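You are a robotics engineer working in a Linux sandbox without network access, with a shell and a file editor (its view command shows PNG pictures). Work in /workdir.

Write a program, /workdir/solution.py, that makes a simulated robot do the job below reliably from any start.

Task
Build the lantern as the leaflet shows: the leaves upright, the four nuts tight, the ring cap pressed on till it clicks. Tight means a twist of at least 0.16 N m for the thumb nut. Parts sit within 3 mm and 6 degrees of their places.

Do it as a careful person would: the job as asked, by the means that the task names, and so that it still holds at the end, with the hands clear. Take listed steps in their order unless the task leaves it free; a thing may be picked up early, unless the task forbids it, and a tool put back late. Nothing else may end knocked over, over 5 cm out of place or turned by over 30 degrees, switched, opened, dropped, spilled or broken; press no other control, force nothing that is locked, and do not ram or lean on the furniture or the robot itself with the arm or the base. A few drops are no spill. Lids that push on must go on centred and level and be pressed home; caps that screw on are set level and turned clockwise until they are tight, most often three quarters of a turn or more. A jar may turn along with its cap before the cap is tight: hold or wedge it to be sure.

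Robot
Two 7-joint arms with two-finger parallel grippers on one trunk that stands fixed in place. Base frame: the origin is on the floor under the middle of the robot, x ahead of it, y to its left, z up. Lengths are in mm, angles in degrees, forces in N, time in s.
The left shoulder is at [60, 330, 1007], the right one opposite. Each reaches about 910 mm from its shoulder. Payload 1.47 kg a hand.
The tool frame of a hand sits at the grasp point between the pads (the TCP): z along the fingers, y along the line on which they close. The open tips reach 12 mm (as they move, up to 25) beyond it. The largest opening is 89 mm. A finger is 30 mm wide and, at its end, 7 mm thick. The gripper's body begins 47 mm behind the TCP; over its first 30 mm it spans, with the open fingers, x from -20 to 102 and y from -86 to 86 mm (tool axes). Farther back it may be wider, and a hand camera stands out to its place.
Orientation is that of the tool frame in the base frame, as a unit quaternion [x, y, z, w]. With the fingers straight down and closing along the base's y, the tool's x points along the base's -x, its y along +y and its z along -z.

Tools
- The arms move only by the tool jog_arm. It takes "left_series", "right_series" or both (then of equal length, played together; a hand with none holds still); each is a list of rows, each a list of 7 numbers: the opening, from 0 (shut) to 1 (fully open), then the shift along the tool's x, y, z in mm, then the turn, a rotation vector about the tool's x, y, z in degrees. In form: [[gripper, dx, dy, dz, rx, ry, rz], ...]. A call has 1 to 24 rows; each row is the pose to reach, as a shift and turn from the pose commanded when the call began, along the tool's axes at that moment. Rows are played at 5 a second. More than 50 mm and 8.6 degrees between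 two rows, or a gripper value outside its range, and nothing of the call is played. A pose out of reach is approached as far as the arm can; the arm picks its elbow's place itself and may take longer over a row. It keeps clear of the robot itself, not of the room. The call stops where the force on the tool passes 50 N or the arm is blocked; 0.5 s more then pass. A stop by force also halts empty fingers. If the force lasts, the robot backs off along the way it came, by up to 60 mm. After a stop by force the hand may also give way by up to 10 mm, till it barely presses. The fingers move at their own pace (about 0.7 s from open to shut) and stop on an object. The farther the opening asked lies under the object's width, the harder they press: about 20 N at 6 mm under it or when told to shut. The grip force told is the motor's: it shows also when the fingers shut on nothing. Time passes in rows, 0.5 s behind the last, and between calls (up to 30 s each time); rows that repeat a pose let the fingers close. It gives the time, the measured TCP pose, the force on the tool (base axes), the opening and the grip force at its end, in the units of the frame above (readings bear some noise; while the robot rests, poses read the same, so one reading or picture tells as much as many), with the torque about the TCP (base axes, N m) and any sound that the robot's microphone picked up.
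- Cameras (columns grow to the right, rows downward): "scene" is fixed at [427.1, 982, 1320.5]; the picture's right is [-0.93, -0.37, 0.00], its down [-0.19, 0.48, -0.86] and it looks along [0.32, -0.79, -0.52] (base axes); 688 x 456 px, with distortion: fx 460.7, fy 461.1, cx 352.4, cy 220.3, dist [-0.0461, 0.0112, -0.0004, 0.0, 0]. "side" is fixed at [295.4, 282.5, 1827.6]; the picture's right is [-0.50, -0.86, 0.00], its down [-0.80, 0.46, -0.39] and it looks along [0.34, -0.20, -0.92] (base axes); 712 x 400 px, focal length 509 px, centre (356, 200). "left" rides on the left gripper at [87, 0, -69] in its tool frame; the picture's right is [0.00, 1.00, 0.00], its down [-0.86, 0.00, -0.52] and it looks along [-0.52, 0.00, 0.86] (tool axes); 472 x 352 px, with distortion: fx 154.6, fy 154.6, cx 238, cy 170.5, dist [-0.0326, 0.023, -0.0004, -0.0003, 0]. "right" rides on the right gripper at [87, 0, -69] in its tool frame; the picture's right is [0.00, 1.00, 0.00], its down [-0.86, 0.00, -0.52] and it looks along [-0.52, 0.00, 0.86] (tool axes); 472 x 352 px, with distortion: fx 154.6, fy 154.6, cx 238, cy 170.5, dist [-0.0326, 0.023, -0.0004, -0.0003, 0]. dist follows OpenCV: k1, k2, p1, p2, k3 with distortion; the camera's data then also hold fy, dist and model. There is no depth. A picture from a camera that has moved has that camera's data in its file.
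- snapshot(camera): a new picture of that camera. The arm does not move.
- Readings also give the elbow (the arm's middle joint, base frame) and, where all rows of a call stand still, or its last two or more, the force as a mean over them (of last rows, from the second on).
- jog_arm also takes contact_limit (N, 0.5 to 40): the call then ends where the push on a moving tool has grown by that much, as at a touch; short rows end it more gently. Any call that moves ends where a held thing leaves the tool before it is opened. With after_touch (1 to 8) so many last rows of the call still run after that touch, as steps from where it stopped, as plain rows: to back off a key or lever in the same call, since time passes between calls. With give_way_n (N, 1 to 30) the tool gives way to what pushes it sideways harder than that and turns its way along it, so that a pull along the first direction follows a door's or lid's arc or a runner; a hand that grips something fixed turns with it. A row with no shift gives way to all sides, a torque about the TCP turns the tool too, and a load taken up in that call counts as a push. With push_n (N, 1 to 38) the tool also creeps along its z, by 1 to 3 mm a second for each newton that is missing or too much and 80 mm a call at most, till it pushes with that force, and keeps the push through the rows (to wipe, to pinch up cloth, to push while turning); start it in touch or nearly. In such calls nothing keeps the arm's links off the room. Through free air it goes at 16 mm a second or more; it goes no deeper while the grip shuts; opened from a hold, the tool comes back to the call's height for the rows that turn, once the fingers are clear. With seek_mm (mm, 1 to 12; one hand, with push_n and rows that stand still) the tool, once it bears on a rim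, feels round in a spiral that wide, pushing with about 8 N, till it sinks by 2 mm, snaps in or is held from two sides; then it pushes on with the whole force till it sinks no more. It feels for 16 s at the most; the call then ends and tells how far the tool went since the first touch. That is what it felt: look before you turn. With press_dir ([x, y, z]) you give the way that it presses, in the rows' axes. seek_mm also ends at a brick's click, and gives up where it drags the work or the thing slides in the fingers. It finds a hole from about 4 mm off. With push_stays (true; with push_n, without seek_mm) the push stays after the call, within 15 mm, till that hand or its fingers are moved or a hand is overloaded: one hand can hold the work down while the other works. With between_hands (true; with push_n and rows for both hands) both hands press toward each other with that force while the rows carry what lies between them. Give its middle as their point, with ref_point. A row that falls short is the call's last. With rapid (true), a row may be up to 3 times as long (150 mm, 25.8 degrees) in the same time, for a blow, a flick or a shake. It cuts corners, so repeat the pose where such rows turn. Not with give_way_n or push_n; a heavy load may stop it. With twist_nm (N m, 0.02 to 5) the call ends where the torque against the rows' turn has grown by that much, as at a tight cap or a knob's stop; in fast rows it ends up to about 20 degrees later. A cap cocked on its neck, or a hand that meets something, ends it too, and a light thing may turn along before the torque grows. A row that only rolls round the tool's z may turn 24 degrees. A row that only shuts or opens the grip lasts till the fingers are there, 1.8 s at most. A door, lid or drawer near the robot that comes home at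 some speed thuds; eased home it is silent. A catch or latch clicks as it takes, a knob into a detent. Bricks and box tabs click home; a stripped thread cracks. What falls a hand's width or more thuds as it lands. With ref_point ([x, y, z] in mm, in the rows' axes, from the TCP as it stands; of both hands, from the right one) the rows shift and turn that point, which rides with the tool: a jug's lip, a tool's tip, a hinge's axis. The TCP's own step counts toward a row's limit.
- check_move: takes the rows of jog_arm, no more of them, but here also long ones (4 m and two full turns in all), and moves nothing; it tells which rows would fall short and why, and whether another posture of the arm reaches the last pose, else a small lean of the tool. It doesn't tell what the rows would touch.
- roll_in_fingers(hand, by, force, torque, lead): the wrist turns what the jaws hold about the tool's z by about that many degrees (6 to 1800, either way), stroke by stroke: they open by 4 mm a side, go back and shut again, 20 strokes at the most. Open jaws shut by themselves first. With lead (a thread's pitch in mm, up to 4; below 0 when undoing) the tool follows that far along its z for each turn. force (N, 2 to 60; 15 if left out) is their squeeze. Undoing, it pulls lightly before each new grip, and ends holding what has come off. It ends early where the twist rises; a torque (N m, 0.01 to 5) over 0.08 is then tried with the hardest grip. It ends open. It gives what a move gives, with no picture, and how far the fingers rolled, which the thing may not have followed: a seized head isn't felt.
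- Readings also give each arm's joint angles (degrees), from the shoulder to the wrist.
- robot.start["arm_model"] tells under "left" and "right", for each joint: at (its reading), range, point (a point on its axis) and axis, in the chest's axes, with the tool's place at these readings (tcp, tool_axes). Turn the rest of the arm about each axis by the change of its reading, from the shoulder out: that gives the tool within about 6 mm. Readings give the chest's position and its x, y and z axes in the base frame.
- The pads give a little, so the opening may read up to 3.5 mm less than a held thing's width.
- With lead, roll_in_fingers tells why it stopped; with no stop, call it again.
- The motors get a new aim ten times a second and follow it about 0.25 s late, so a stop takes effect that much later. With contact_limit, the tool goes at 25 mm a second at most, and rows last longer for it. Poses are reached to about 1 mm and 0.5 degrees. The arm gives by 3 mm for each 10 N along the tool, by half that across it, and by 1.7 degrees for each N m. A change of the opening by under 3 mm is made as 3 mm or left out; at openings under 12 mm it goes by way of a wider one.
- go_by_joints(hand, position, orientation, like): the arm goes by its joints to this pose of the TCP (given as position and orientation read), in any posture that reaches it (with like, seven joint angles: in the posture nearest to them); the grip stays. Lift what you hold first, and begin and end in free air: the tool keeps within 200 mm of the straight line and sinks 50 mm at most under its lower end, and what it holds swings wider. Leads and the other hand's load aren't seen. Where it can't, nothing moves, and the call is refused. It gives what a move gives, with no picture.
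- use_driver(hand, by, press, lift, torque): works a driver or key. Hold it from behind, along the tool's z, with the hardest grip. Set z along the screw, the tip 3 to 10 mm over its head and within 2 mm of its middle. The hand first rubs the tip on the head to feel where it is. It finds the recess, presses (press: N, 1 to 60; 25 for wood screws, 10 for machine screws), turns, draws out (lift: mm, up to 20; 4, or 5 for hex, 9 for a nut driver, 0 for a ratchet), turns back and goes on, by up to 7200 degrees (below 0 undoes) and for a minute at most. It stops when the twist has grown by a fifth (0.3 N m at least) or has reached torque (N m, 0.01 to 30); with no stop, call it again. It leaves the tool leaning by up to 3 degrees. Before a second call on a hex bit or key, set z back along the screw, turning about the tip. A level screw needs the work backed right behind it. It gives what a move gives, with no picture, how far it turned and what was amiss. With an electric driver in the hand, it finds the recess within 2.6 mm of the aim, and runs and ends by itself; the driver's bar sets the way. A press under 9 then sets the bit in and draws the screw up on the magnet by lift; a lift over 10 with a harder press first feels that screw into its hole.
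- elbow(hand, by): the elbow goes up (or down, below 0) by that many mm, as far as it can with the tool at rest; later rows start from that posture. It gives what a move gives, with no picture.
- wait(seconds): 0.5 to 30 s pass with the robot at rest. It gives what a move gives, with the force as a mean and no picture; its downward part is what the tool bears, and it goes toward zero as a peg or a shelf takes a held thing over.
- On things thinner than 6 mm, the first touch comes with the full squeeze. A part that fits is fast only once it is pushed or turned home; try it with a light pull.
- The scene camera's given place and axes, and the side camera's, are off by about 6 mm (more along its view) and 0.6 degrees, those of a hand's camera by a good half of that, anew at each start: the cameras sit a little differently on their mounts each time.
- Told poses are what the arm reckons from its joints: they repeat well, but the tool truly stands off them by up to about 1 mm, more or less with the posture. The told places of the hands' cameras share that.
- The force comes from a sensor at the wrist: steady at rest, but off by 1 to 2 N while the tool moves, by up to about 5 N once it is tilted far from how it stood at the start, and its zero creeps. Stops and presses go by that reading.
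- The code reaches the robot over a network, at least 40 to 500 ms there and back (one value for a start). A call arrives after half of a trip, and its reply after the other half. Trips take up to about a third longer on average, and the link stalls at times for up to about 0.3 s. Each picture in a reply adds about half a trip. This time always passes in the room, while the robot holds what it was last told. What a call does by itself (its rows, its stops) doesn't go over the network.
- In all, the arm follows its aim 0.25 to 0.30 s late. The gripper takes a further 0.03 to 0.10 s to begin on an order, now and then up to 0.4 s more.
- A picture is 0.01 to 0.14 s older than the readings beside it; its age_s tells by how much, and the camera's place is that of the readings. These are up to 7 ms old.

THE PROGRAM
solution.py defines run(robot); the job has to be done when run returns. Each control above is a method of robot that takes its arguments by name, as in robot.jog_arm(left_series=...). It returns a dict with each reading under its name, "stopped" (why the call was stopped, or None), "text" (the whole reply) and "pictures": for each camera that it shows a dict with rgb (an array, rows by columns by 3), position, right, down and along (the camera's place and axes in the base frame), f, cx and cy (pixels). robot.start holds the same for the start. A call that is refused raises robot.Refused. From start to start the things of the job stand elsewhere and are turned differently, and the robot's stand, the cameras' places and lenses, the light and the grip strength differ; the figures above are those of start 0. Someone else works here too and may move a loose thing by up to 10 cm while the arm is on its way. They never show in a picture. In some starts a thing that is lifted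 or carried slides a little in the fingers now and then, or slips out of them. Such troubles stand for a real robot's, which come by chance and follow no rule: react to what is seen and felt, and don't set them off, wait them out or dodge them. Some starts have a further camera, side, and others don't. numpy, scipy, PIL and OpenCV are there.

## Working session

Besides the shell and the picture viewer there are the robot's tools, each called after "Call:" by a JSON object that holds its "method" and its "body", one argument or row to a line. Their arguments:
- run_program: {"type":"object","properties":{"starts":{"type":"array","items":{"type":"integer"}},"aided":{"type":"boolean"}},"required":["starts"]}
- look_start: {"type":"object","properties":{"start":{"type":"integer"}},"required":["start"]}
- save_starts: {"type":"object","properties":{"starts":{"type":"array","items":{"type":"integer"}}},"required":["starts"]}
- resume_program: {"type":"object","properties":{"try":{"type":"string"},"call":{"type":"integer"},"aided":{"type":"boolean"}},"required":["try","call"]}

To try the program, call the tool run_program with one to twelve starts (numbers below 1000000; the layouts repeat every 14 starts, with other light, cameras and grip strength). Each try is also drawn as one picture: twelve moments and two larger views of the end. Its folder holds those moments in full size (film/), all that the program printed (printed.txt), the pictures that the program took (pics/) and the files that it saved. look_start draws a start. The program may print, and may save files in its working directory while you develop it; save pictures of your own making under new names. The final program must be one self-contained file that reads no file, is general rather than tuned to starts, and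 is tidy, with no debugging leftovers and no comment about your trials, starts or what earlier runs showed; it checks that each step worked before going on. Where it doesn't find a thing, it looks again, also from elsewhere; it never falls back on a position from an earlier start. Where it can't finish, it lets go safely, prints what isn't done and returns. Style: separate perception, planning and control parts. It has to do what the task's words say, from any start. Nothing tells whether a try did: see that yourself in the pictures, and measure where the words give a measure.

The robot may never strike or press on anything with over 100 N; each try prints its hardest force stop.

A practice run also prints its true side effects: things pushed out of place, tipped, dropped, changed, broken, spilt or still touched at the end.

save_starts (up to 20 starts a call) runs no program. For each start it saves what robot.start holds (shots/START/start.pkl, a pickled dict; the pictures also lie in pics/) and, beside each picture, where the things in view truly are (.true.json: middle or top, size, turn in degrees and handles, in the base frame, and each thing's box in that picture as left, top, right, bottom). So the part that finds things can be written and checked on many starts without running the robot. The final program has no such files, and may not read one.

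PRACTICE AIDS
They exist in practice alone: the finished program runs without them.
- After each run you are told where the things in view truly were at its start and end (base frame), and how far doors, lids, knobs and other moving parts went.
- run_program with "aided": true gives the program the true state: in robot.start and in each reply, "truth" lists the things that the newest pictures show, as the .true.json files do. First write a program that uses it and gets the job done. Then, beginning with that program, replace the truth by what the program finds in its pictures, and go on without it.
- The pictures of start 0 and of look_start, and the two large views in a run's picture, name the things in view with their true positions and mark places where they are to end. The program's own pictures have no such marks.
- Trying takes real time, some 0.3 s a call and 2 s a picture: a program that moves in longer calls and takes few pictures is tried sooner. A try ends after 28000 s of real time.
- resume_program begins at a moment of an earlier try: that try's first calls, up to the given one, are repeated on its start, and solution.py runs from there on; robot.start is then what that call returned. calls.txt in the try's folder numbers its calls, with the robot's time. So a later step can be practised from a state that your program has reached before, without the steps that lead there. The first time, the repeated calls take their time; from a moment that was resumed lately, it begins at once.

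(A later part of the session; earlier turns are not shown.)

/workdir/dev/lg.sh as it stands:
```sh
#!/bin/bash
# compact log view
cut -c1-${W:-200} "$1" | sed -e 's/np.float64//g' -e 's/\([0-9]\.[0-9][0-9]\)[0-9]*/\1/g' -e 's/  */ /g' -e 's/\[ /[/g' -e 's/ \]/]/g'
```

```bash
cd /workdir && W=220 dev/lg.sh runs/008_start7/log.txt | head -230
```

```text
roof [843.83 -37.89 740. -0. 0. 35.09] 
base [596.62 -63.85 740. -0. -0. 76.24] 
post [619.42 -275.5 746. 0.12 0.26 57.93] 1.13
post [654.73 -218.98 746. 0.32 -0.04 58.04] 0.94
post [717.77 -259.02 746. -0.22 0.12 57.85] 1.0
post [682.48 -314.98 746. 0.01 0.22 57.55] 0.56
pane [680.8 512.08 746. 1. 0.15 0.05] 
pane [681.12 463.64 746. 0.65 0.11 -0.2] 
pane [680.91 368.15 746. 0.92 0.06 -0.2] 
pane [681.05 415.31 746. 0.5 -0. -0.18] 
dish [736.37 648.89 740. -0. 0. 0.] 
cap [537.85 398.4 740. 0. 0. -0.] 
nut [602.04 267.66 740. -0. -0. 0.] 
nut [592.24 90.39 740. -0. -0. 0.] 
nut [705.66 239.95 740. -0. -0. 0.] 
nut [550.83 320.36 740. -0. -0. 0.] 
candle [767.97 237.78 740. -0. -0. 0.] 
PLAN dish ('left', (15.12), 30.00, 89.99, 11.99) 1.3s
 look [736. 649.22 740. -0. 0. 0.] moved [-0.37 0.33 0.] sup 0.81
 truth dish [735.0, 649.0, 750.0] 121.0 0 [740.0, 760.0]
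 touched False
 down l t 68.3 [733.2 647.2 771.8] d [0.05 -0.38 -0.28] F [0.1 -0.6 0.2] M [0.1 0.02 0.02] w 72.0
 shut l t 70.1 [733.1 647.4 771.9] d [-0.05 -0.18 -0.18] F [0.2 -0.5 0.] M [0.08 0.03 0.02] w 54.0
 lifted l t 71.5 [733.1 647.8 796.7] d [-0.05 0.22 -0.38] F [0.2 -0.6 -1.] M [0.1 0.03 0.02] w 54.0
 z2.0 l t 77.6 [619.8 596.8 773.9] d [-0.2 0.09 -0.18] F [0.3 -0.5 -1.2] M [0.1 0.06 0.02] w 54.0
 z-1.0 l t 78.6 [620. 597. 772.1] d [0. 0.29 1.02] F [-0.2 -0.9 0.4] M [0.11 0.04 0.02] w 54.0
 open l t 79.6 [620. 596.9 770.9] d [0. 0.19 -0.18] F [-0.1 -0.4 -0.5] M [0.09 -0.01 0.01] w 72.4
 truth dish [620.0, 599.0, 750.0] -179.0 0 [740.0, 760.0]
 placed [650.59 135.3 0.02 0.06 0.1 -16.31] sup 0.70
PLAN dish ('left', (16.93), 59.99, -13.76, 0.0) 0.2s
 look [620.81 599.59 740. -0. 0. 0.] moved [0.85 -0.66 0.] sup 0.88
 truth dish [620.0, 599.0, 750.0] -179.0 0 [740.0, 760.0]
 touched False
 down l t 89.0 [620.7 599.9 769.8] d [-0.11 0.31 0.36] F [0. 0. 0.2] M [0.02 -0.01 0.01] w 72.4
 shut l t 90.6 [620.6 599.9 769.8] d [-0.21 0.31 0.36] F [0.1 0. 0.3] M [0.02 0.01 0.] w 54.0
 lifted l t 92.0 [620.4 599.7 794.6] d [-0.41 0.11 0.16] F [-0.1 -0.1 -0.8] M [0.02 -0.01 0.] w 54.0
 hover base d [-0. -0.23 -0. 0. 0. -0.08] sup 0.82 part d [-1.56 0.05 0.11 -0.03 0.25 -0.] sup 0.84
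 truth dish [595.0, -64.0, 797.0] 107.0 0 [787.0, 807.0]
 z8.0 l t 103.4 [597.7 -64.1 794.8] d [-0.68 0.13 0.26] F [-0.2 0. -0.6] M [0.02 -0.03 0.01] w 54.0
 z2.0 l t 104.6 [598.3 -64.7 790.2] d [-0.08 -0.47 1.66] F [-1. 0.1 1.5] M [0.02 -0.01 0.01] w 54.0
 z0.0 l t 105.6 [597.5 -64.5 788.2] d [-0.88 -0.27 1.66] F [-2.3 0.7 3.3] M [0.07 0.02 0.02] w 54.0
 z-2.0 l t 106.6 [597.5 -64.4 788.2] d [-0.88 -0.17 3.66] F [-2.9 0.5 5.3] M [0.07 0.06 0.02] w 54.0
 open l t 108.1 [597.4 -64.3 788.] d [-0.98 -0.07 3.46] F [-0.1 0. 0.3] M [0.02 -0.01 0.01] w 72.4
 truth dish [597.0, -64.0, 769.0] 107.0 4 [756.0, 781.0]
 placed [-0.39 0.68 18.66 -0.13 -0.31 -149.83] sup 0.76
PLAN candle ('left', (8.27), 3.21e-13, -14.99, 11.99) 0.7s
 look [769.2 237.97 740. -0. -0. 0.] moved [1.23 0.19 0.] sup 0.91
 truth candle [767.0, 238.0, 778.0] 160.0 0 [740.0, 817.0]
 touched False
 down l t 120.1 [767.5 238. 803.5] d [-0.04 0.03 -0.75] F [-0.1 -0.8 0.5] M [0.13 0. 0.03] w 64.4
 shut l t 121.7 [767.7 238.1 804.8] d [0.16 0.13 0.55] F [-0.1 -0.7 0.5] M [0.11 0. 0.02] w 42.0
 lifted l t 123.1 [767.6 237.5 828.9] d [0.06 -0.47 -0.35] F [0. -0.8 -0.6] M [0.13 0. 0.02] w 42.0
 z2.0 l t 129.0 [618.5 180.7 806.5] d [0.11 0.27 0.25] F [0. -0.6 -0.1] M [0.12 0.01 0.03] w 42.0
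 z-1.0 l t 130.0 [618.8 180.7 804.6] d [0.41 0.27 1.35] F [-0.2 -0.3 2.5] M [0.06 0.03 0.01] w 42.0
 open l t 131.0 [618.7 180.7 803.2] d [0.31 0.27 -0.05] F [-0.1 -0.2 0.7] M [0.06 0. 0.01] w 63.6
 truth candle [619.0, 181.0, 778.0] 145.0 0 [740.0, 817.0]
 placed [242.43 35.44 0.35 -0.26 0.15 -91.21] sup 0.73
PLAN candle ('left', (10.24), -14.99, -13.83, 0.0) 0.2s
 look [620.65 180.72 740. 0. 0. 0.] moved [0.24 0.75 0.] sup 0.72
 truth candle [619.0, 181.0, 778.0] 145.0 0 [740.0, 817.0]
 touched False
 down l t 139.8 [620.7 181.2 802.2] d [0.05 0.48 0.55] F [-0.1 0.1 0.4] M [0.01 -0.01 0.] w 63.6
 shut l t 141.5 [620.6 181.2 802.] d [-0.05 0.48 0.35] F [-0.1 0. 0.3] M [0.02 -0.02 0.] w 42.0
 lifted l t 142.9 [620.4 181.1 827.] d [-0.25 0.38 0.35] F [0. 0. -0.8] M [0.02 -0.01 0.] w 42.0
 hover base d [-0.12 -0.17 -0. -0. 0. 0.08] sup 0.78 part d [-1.44 0.01 0.43 -0.03 -1.34 -0.] sup 0.69
 truth candle [595.0, -63.0, 845.0] 146.0 0 [806.0, 883.0]
 z20.0 l t 149.5 [599. -63.9 843.6] d [0.62 0.49 0.48] F [0. -0.1 -0.8] M [0.02 -0.01 0.] w 42.0
 z5.0 l t 151.1 [598. -64.3 827.9] d [-0.38 0.09 -0.22] F [0. 0.1 -0.7] M [0. 0.01 0.01] w 42.0
 z0.0 l t 152.3 [598.1 -64.6 823.5] d [-0.28 -0.21 0.38] F [-0.2 0.1 -0.8] M [0. -0.03 0.] w 42.0
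 z-2.0 l t 153.3 [598.1 -64.7 823.1] d [-0.28 -0.31 1.98] F [-0.5 0.4 2.7] M [0.02 0.07 0.] w 42.0
 open l t 154.3 [598.7 -63.7 821.] d [0.32 0.69 -0.12] F [-0.1 0.2 0.2] M [-0.01 -0.02 0.01] w 63.6
 truth candle [597.0, -64.0, 799.0] 146.0 0 [761.0, 838.0]
 placed [-0.24 0.42 20.99 0.25 0.04 -75.14] sup 0.71
PLAN post ('right', (9.09), 57.92, 76.24, 0.0) 0.2s
 look [620.11 -274.89 746. 0.02 0.03 57.68] moved [0.69 0.61 0.] sup 1.00
 truth post [620.0, -276.0, 808.0] 58.0 0 [746.0, 871.0]
 touched False
 down r t 174.0 [620. -274.7 859.9] d [-0.17 0.2 -0.01] F [0.1 0. 0.1] M [0. 0.02 0.] w 40.0
 shut r t 175.2 [620.1 -274.7 860.1] d [-0.07 0.2 0.19] F [-0.1 0. 0.5] M [0.02 0.01 0.] w 24.1
 lifted r t 176.6 [619.9 -275. 888.1] d [-0.27 -0.1 0.19] F [0. 0. -0.4] M [0.01 0.01 0.] w 24.1
 hover base d [0.39 0.66 0. -0. 0. 0.01] sup 0.91 part d [-1.53 0.28 0.63 -0.31 -0.15 0.03] sup 0.66
 truth post [639.0, -136.0, 977.0] 77.0 0 [915.0, 1040.0]
 z147.0 r t 181.7 [638.5 -132.4 1018.5] d [-0.6 -0.3 -0.04] F [0. 0. -0.4] M [-0.01 0.01 0.] w 24.1
 z140.0 r t 182.9 [638.5 -132.4 1011.6] d [-0.6 -0.3 0.06] F [0. 0.1 -0.3] M [-0.01 0.01 0.] w 24.1
 z8.0 r t 190.9 [639.1 -132.3 879.3] d [-0. -0.2 -0.24] F [0. -0.2 -0.2] M [0.02 0.01 0.] w 24.1
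 z0.0 r t 192.2 [639. -132.5 871.7] d [-0.1 -0.4 0.16] F [-0.1 0. -0.3] M [0. -0.01 0.01] w 24.1
 z-2.0 r t 193.2 [639.3 -132.5 871.2] d [0.2 -0.4 1.66] F [-0.1 -0.2 2.6] M [0.01 0.02 0.01] w 24.1
 open r t 194.2 [639.2 -132.6 869.7] d [0.1 -0.5 0.16] F [0. 0. 0.] M [0.01 0. 0.] w 40.4
 truth post [639.0, -134.0, 819.0] 76.0 0 [757.0, 882.0]
 placed [-58.68 -58.59 16.66 -0.15 0.17 0.07] sup 0.47
PLAN post ('right', (14.21), -31.95, 76.25, 18.0) 0.2s
 look [654.61 -219.11 746. 0.1 -0.02 57.72] moved [-0.12 -0.14 0.] sup 0.98
 truth post [655.0, -220.0, 808.0] 58.0 0 [746.0, 871.0]
 touched False
 down r t 205.6 [652.1 -218.7 863.8] d [-0.41 -0.77 0.47] F [0.1 0. 0.] M [0. 0.03 -0.01] w 40.4
 shut r t 206.6 [652.6 -218. 863.7] d [0.09 -0.07 0.37] F [-0.3 -0.3 0.3] M [-0.05 0.07 0.] w 24.1
 lifted r t 208.1 [652.4 -218. 891.4] d [-0.11 -0.07 0.07] F [0. 0. -0.6] M [0. 0.02 -0.01] w 24.1
 hover base d [-0.23 -0.23 -0. 0. -0. 0.1] sup 0.90 part d [1.18 0.28 -0.02 -0.29 0.29 -0.04] sup 0.54
 truth post [666.0, -21.0, 977.0] 166.0 0 [914.0, 1040.0]
 z147.0 r t 214.7 [665.4 -25. 1021.6] d [-0.11 -0.37 0.65] F [0.1 0. -0.4] M [-0.01 0.03 0.] w 24.1
 z140.0 r t 215.9 [665.4 -24.9 1013.5] d [-0.11 -0.27 -0.45] F [0.1 0.3 -0.2] M [0.02 0. 0.] w 24.1
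 z8.0 r t 224.0 [665.4 -24.6 881.5] d [-0.11 0.03 -0.45] F [0.1 0.1 -0.2] M [0. -0.02 0.] w 24.1
 z0.0 r t 225.2 [665.2 -24.6 874.7] d [-0.31 0.03 0.75] F [1.4 0.9 0.6] M [0.01 -0.06 -0.02] w 24.1
 z-2.0 r t 226.2 [665.4 -24.5 874.7] d [-0.11 0.13 2.75] F [-0.1 0.2 3.1] M [-0.04 0. -0.01] w 24.1
 open r t 227.2 [664.8 -24.7 871.7] d [-0.71 -0.07 -0.25] F [-0.1 -0.1 -0.1] M [0.01 -0.01 0.] w 40.4
 truth post [666.0, -22.0, 819.0] 167.0 0 [757.0, 882.0]
 placed [58.2 -58. 17.75 -0.09 0.01 90.05] sup 0.36
PLAN post ('right', (8.63), -122.45, 76.35, 0.0) 0.2s
 look [681.95 -314.97 746. -0.03 0.27 57.37] moved [-0.53 0.01 0.] sup 0.80
 truth post [683.0, -315.0, 808.0] 58.0 0 [746.0, 871.0]
 touched False
 down r t 241.5 [681.7 -315. 859.] d [-0.67 -0.32 -0.91] F [-0.1 0. 0.3] M [-0.01 -0.02 0.] w 40.4
 shut r t 242.7 [681.9 -315.3 860.] d [-0.47 -0.62 0.09] F [-0.1 0. 0.2] M [-0.01 -0.02 0.] w 24.1
 lifted r t 244.1 [681.7 -315.4 887.7] d [-0.67 -0.72 -0.21] F [-0.2 0. -0.4] M [0. -0.02 0.01] w 24.1
 hover base d [0.09 -0.07 0. -0. -0. -0.14] sup 0.98 part d [-0.66 0.17 0.52 -0.11 -0.01 0.02] sup 0.57
 truth post [553.0, 5.0, 977.0] -103.0 0 [915.0, 1040.0]
 z147.0 r t 253.6 [554. 6.8 1018.6] d [-0.18 -0.3 0.16] F [0. 0. -0.2] M [0. 0.01 0.] w 24.1
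 z140.0 r t 254.8 [554. 6.8 1011.6] d [-0.18 -0.3 0.16] F [0.1 -0.1 -0.2] M [0.02 0.02 0.01] w 24.1
 z8.0 r t 262.8 [553.9 7. 879.2] d [-0.28 -0.1 -0.24] F [-0.1 -0.1 -0.1] M [-0.02 -0.02 0.] w 24.1
 z0.0 r t 264.0 [553.9 6.8 871.5] d [-0.28 -0.3 0.06] F [-0.1 0. -0.2] M [-0.01 0. 0.01] w 24.1
 z-2.0 r t 265.1 [554.1 7.2 871.2] d [-0.08 0.1 1.76] F [-0.7 -0.6 2.8] M [-0.03 0.01 0.] w 24.1
 open r t 266.1 [554. 7. 869.4] d [-0.18 -0.1 -0.04] F [0. 0. 0.] M [0. 0. 0.] w 40.4
 truth post [554.0, 6.0, 819.0] -103.0 0 [757.0, 882.0]
 placed [58.38 57.92 16.76 0.24 -0.14 -179.89] sup 0.26
PLAN post ('right', (5.72), 57.85, -13.78, 0.0) 0.2s
 look [717.82 -258.03 746. -0.06 0.13 58.37] moved [0.04 0.99 0.] sup 0.96
 truth post [717.0, -259.0, 808.0] 58.0 0 [746.0, 871.0]
 touched False
 down r t 276.4 [718. -257.6 859.6] d [0.03 0.21 -0.31] F [-0.1 0. -0.2] M [0. 0. 0.01] w 40.4
 shut r t 277.4 [717.9 -257.7 859.8] d [-0.07 0.11 -0.11] F [0. -0.1 0.8] M [0. -0.01 0.] w 24.1
 lifted r t 278.9 [718.3 -257.9 888.1] d [0.33 -0.09 0.19] F [-0.1 0. -0.4] M [0. 0. 0.01] w 24.1
 hover base d [-0.26 0.45 0. 0. 0. -0.11] sup 0.90 part d [-0. 0.2 -0.7 -0.22 -0.25 0.04] sup 0.49
 truth post [525.0, -107.0, 978.0] -14.0 0 [915.0, 1040.0]
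 z147.0 r t 284.7 [525.2 -105.8 1017.7] d [-0.82 0.26 0.49] F [0. -0.1 -0.1] M [0.02 0.01 0.01] w 24.1
 z140.0 r t 285.9 [525.6 -106.2 1010.4] d [-0.42 -0.14 0.19] F [0.1 -0.1 -0.2] M [0.01 0.02 0.] w 24.1
 z8.0 r t 294.0 [526.7 -106.7 878.9] d [0.68 -0.64 0.69] F [2.8 -1.5 0.9] M [0.02 0.02 0.01] w 24.1
 z0.0 r t 295.2 [526.7 -106.9 870.8] d [0.68 -0.84 0.59] F [3. -1.3 1.5] M [0.01 0.03 0.] w 24.1
 z-2.0 r t 296.2 [526.7 -106.8 870.8] d [0.68 -0.74 2.59] F [1.6 -2. 4.6] M [-0.04 0.07 0.01] w 24.1
 open r t 298.1 [526.7 -106.8 870.7] d [0.68 -0.74 2.49] F [0. 0. 0.3] M [-0.01 0.02 0.01] w 40.4
 truth post [526.0, -107.0, 819.0] -14.0 0 [757.0, 882.0]
 placed [-58.69 57. 17.59 -0.12 -0.01 -89.81] sup 0.79
SAVED posts t 300.9
=====
PLAN pane ('left', (13.39), -0.20, -103.89, 0.0) 0.1s
 look [673.14 368.77 746. 1.21 0.04 0.11] moved [-7.77 0.62 -0.] sup 0.83
 truth pane [680.0, 367.0, 805.0] 0.0 1 [746.0, 865.0]
 touched False
 down l t 315.1 [673.5 366. 861.7] d [0.28 -0.34 0.23] F [-0.1 0. 0.6] M [0.01 -0.04 0.01] w 22.4
 shut l t 316.3 [673.4 366.2 861.8] d [0.18 -0.14 0.33] F [-0.1 -0.5 0.3] M [-0.05 -0.04 -0.03] w 2.9
 lifted l t 317.7 [673.4 366.6 889.5] d [0.18 0.26 0.03] F [-0.1 0. -0.4] M [0. -0.03 0.] w 2.9
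 hover base d [-0.14 -0.94 -0. -0. 0. 0.23] sup 0.96 part d [2. -0.01 -0.34 -0.01 0.49 -0.03] sup 0.85
 truth pane [538.0, -56.0, 954.0] -104.0 0 [894.0, 1013.0]
 z122.0 l t 326.2 [541.2 -48. 999.6] d [0.01 0.6 0.42] F [-0.4 0. -0.3] M [0. -0.07 0.01] w 2.9
 z120.0 l t 327.3 [541.2 -48. 998.4] d [0.01 0.6 1.22] F [-0.1 0.4 1.5] M [-0.06 0. 0.] w 2.9
 z118.0 l t 328.3 [541.4 -48. 998.2] d [0.21 0.6 3.02] F [-0.3 0.9 4.1] M [-0.13 0.05 -0.01] w 2.9
 z116.0 l t 329.3 [541.7 -48.2 998.3] d [0.51 0.4 5.12] F [-0.6 1.3 5.5] M [-0.14 0.11 -0.03] w 2.9
 z113.0 l t 330.3 [541.7 -47.9 998.1] d [0.51 0.7 7.92] F [-0.8 2.2 8.6] M [-0.23 0.15 -0.06] w 2.9
 open l t 331.7 [541.5 -47.9 998.1] d [0.31 0.7 7.92] F [-0.1 0.1 0.2] M [-0.01 -0.03 0.01] w 22.0
 truth pane [543.0, -42.0, 927.0] -105.0 16 [856.0, 998.0]
 placed [-0.26 56.86 142.95 0.83 0.64 179.72] sup 0.61
PLAN pane None 0.4s
```

```bash
cd /workdir && W=260 dev/lg.sh runs/011_start7/log.txt | cut -c1-330 | grep -v "^left_\|^right_\|^chest" | head -40; echo; W=220 dev/lg.sh runs/012_start7/log.txt | tail -32; W=200 dev/lg.sh runs/010_start7/log.txt | tail -14
```

```text
start l t 371.0 [555.6 5.1 926.4] d [0. 0. 2.] F [-0.2 0. 2.6] M [0. 0.02 0.04] w 22.8
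roll l t 398.4 [553.5 5.9 925.7] d [-2.1 0.8 1.3] F [-0.1 0.1 0.1] M [-0.01 -0.02 0.02] w 35.2 fingers rolled: 360.0 strokes: 4
 heading -28.96 None {'stopped': None, 't': 398.4, 'fingers rolled': 360.0, 'strokes': 4}
t: 398.4
fingers rolled: 360.0
strokes: 4
roll l t 426.5 [552.6 6.5 924.8] d [-3. 1.4 0.4] F [-0.2 0. 0.2] M [0. -0.04 0.02] w 35.2 fingers rolled: 360.0 strokes: 4
 heading -28.70 None {'stopped': None, 't': 426.5, 'fingers rolled': 360.0, 'strokes': 4}
roll l t 445.1 [553.7 6.1 923.7] d [-1.9 1. -0.7] F [-0.1 0.1 0.] M [0. -0.02 0.02] w 35.2 fingers rolled: 360.0 strokes: 3
 heading 150.67 None {'stopped': None, 't': 445.1, 'fingers rolled': 360.0, 'strokes': 3}
roll l t 471.4 [552.9 6.2 922.7] d [-2.7 1.1 -1.7] F [-0.3 0.1 0.1] M [-0.01 -0.05 0.02] w 35.2 fingers rolled: 360.0 strokes: 3
 heading 150.67 None {'stopped': None, 't': 471.4, 'fingers rolled': 360.0, 'strokes': 3}
roll l t 498.7 [553. 6.1 921.7] d [-2.6 1. -2.7] F [-0.2 0.2 -0.1] M [-0.02 -0.03 0.02] w 35.2 fingers rolled: 360.0 strokes: 3
 heading 150.81 None {'stopped': None, 't': 498.7, 'fingers rolled': 360.0, 'strokes': 3}
roll l t 525.7 [553.2 6. 921.] d [-2.4 0.9 -3.4] F [-0.3 -0.1 0.] M [0.02 -0.04 0.02] w 35.2 fingers rolled: 360.0 strokes: 3
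 heading 151.03 None {'stopped': None, 't': 525.7, 'fingers rolled': 360.0, 'strokes': 3}
roll l t 544.9 [553.2 6.1 921.2] d [-2.4 1. -3.2] F [-0.3 -0.3 -0.1] M [0.06 -0.05 0.01] w 35.2 fingers rolled: 10.0 strokes: 2 stopped: the twist at the wrist rose to the torque asked for
 heading -50.31 the twist at the wrist rose to the torque asked for {'stopped': 'the twist at the wrist rose to the torque asked for', 't': 544.9, 'fingers rolled': 10.0, 'strokes': 2}
SAVED rolled t 546.1

 touched False
 down l t 573.5 [536.7 398.8 764.4] d [-1.15 0.19 -0.19] F [-0.2 -0.1 0.1] M [0.02 -0.02 0.02] w 69.9
 shut l t 575.1 [536.8 398.8 764.6] d [-1.05 0.19 0.01] F [0.1 -0.1 0.] M [0.03 -0.02 0.02] w 49.7
 lifted l t 576.5 [536.5 398.5 789.3] d [-1.35 -0.11 -0.29] F [-0.1 -0.2 -0.3] M [0.04 -0.02 0.01] w 49.7
 hover base d [-0.01 -0.6 0. 0. 0. 0.11] sup 0.95 part d [-0.78 0.02 0.16 -0. -0.29 -0.] sup 0.56
 truth cap [595.0, -63.0, 995.0] -54.0 1 [967.0, 1022.0]
SAVED cap t 585.0
T [596.51 -64.35 967.35 -174.1 45.04 -0.37]
 z12.0 l t 586.6 [596.6 -63.7 979.2] d [0.09 0.65 -0.15] F [-0.2 -0.3 -0.4] M [0.05 -0.03 0.02] w 49.7
 z10.0 l t 587.6 [596.6 -63.7 977.1] d [0.09 0.65 -0.25] F [0. -0.2 -0.5] M [0.03 0. 0.02] w 49.7
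 z8.0 l t 588.7 [596.5 -64. 975.6] d [-0.01 0.35 0.25] F [-0.1 -0.3 -0.4] M [0.04 -0.02 0.02] w 49.7
 z7.0 l t 589.7 [596.8 -63.9 974.5] d [0.29 0.45 0.15] F [0. -0.2 -0.3] M [0.04 0. 0.02] w 49.7
 z6.0 l t 590.7 [596.5 -63.9 974.2] d [-0.01 0.45 0.85] F [-0.6 0.1 1.3] M [0.02 0.02 0.02] w 49.7
 z5.0 l t 591.7 [596. -64.1 973.4] d [-0.51 0.25 1.05] F [-1. -0.1 2.1] M [0.05 0.01 0.02] w 49.7
 z4.0 l t 592.7 [596.1 -64.2 973.1] d [-0.41 0.15 1.75] F [-2.6 1. 3.4] M [0.08 0.07 0.02] w 49.7
 z3.0 l t 593.7 [595.9 -64.2 972.4] d [-0.61 0.15 2.05] F [-3.6 0.3 4.2] M [0.07 0.1 0.04] w 49.7
 z2.0 l t 594.8 [596.2 -64.6 971.7] d [-0.31 -0.25 2.35] F [-2.9 0. 4.] M [0.09 0.08 0.03] w 49.7
 z1.0 l t 595.8 [596.2 -64.4 971.6] d [-0.31 -0.05 3.25] F [-2.3 -0.4 4.6] M [0.08 0.04 0.03] w 49.7
 z0.0 l t 596.8 [596. -64.4 971.4] d [-0.51 -0.05 4.05] F [-2.7 1.2 5.8] M [0.07 0.05 0.02] w 49.7
 z-2.0 l t 598.4 [596.9 -64.4 966.] d [0.39 -0.05 0.65] F [-0.1 -0.7 2.5] M [0.03 -0.01 0.01] w 47.6 heard: snap
 z-4.0 l t 599.4 [596.9 -64.4 966.] d [0.39 -0.05 2.65] F [-0.4 -0.5 3.8] M [0.04 0. 0.02] w 47.6
 z-6.0 l t 600.4 [596.9 -64.4 966.] d [0.39 -0.05 4.65] F [-0.7 -0.2 6.3] M [0.1 0.05 0.01] w 47.6
 z-8.0 l t 601.5 [596.8 -64.4 965.9] d [0.29 -0.05 6.55] F [-1. 0.2 8.7] M [0.11 0.09 0.01] w 47.6
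 z-10.0 l t 602.5 [596.8 -64.4 965.9] d [0.29 -0.05 8.55] F [-1.8 0.9 11.3] M [0.12 0.08 0.01] w 47.6
 z-12.0 l t 603.5 [596.8 -64.4 965.9] d [0.29 -0.05 10.55] F [-2.9 1.7 13.8] M [0.14 0.08 0.02] w 47.6
 z-14.0 l t 604.5 [596.8 -64.4 965.9] d [0.29 -0.05 12.55] F [-4.2 2.8 16.2] M [0.14 0.08 0.03] w 47.6
 z-16.0 l t 605.5 [597.1 -64.3 965.4] d [0.59 0.05 14.05] F [-4.9 3.3 17.8] M [0.15 0.09 0.04] w 47.6
 z-18.0 l t 606.5 [597.3 -64.6 964.4] d [0.79 -0.25 15.05] F [-3. 2.3 18.9] M [0.08 0.08 0.06] w 47.6
 truth cap [595.0, -63.0, 969.0] -64.0 0 [942.0, 997.0]
 open l t 609.1 [597.4 -64.6 964.3] d [0.89 -0.25 -3.05] F [-0.2 -0.2 0.1] M [0.03 -0.03 0.02] w 69.9
 truth cap [595.0, -63.0, 969.0] -64.0 0 [942.0, 997.0]
 placed [-0.17 -1.09 199.05 -0.1 -0.53 -179.59] sup 0.34
 hover base d [-0.15 -0.03 0. 0. -0. 0.01] sup 0.00 part d [-2.68 0.07 1.13 -0.02 0.21 -0.] sup 1.00
SAVED nut t 356.5
T [556.18 4.96 921.56 -174.24 44.88 0.31]
 z14.0 l t 357.9 [555.9 5.4 935.7] d [-0.28 0.44 0.14] F [-0.2 0.2 -0.1] M [-0.02 -0.03 0.01] w 23.7
 z12.0 l t 358.9 [555.9 5.3 933.3] d [-0.28 0.34 -0.26] F [0. 0.2 -0.2] M [-0.02 -0.01 0.01] w 23.7
 z11.0 l t 359.9 [555.9 5.3 933.2] d [-0.28 0.34 0.64] F [-0.1 0.1 -0.1] M [-0.02 -0.02 0.02] w 23.7
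 z10.0 l t 360.9 [555.8 5.3 931.7] d [-0.38 0.34 0.14] F [-0.2 0. -0.1] M [0.01 -0.04 0.02] w 23.7
 z9.0 l t 362.1 [555.7 5.4 930.7] d [-0.48 0.44 0.14] F [-0.3 0.2 0.] M [-0.01 -0.05 0.02] w 23.7
 z8.0 l t 363.1 [555.6 5.2 930.3] d [-0.58 0.24 0.74] F [-0.9 0.1 1.5] M [-0.02 -0.02 0.01] w 23.7
 z7.0 l t 364.9 [555.6 5.3 929.3] d [-0.58 0.34 0.74] F [-0.5 0.4 -0.3] M [-0.04 -0.06 0.02] w 23.1
 z6.0 l t 366.7 [555.6 5.2 928.1] d [-0.58 0.24 0.54] F [-0.2 0.2 -0.3] M [-0.03 -0.03 0.01] w 23.1
 z5.0 l t 367.8 [555.6 5.5 926.7] d [-0.58 0.54 0.14] F [-0.1 0.1 -0.9] M [-0.02 -0.04 0.01] w 22.8
 z4.0 l t 368.9 [555.6 5.5 926.7] d [-0.58 0.54 1.14] F [-1. 0.4 1.7] M [0.02 0. 0.04] w 22.8
 z3.0 l t 369.9 [555.6 5.5 926.6] d [-0.58 0.54 2.04] F [-0.2 0.1 2.6] M [0. 0.03 0.04] w 22.8
```

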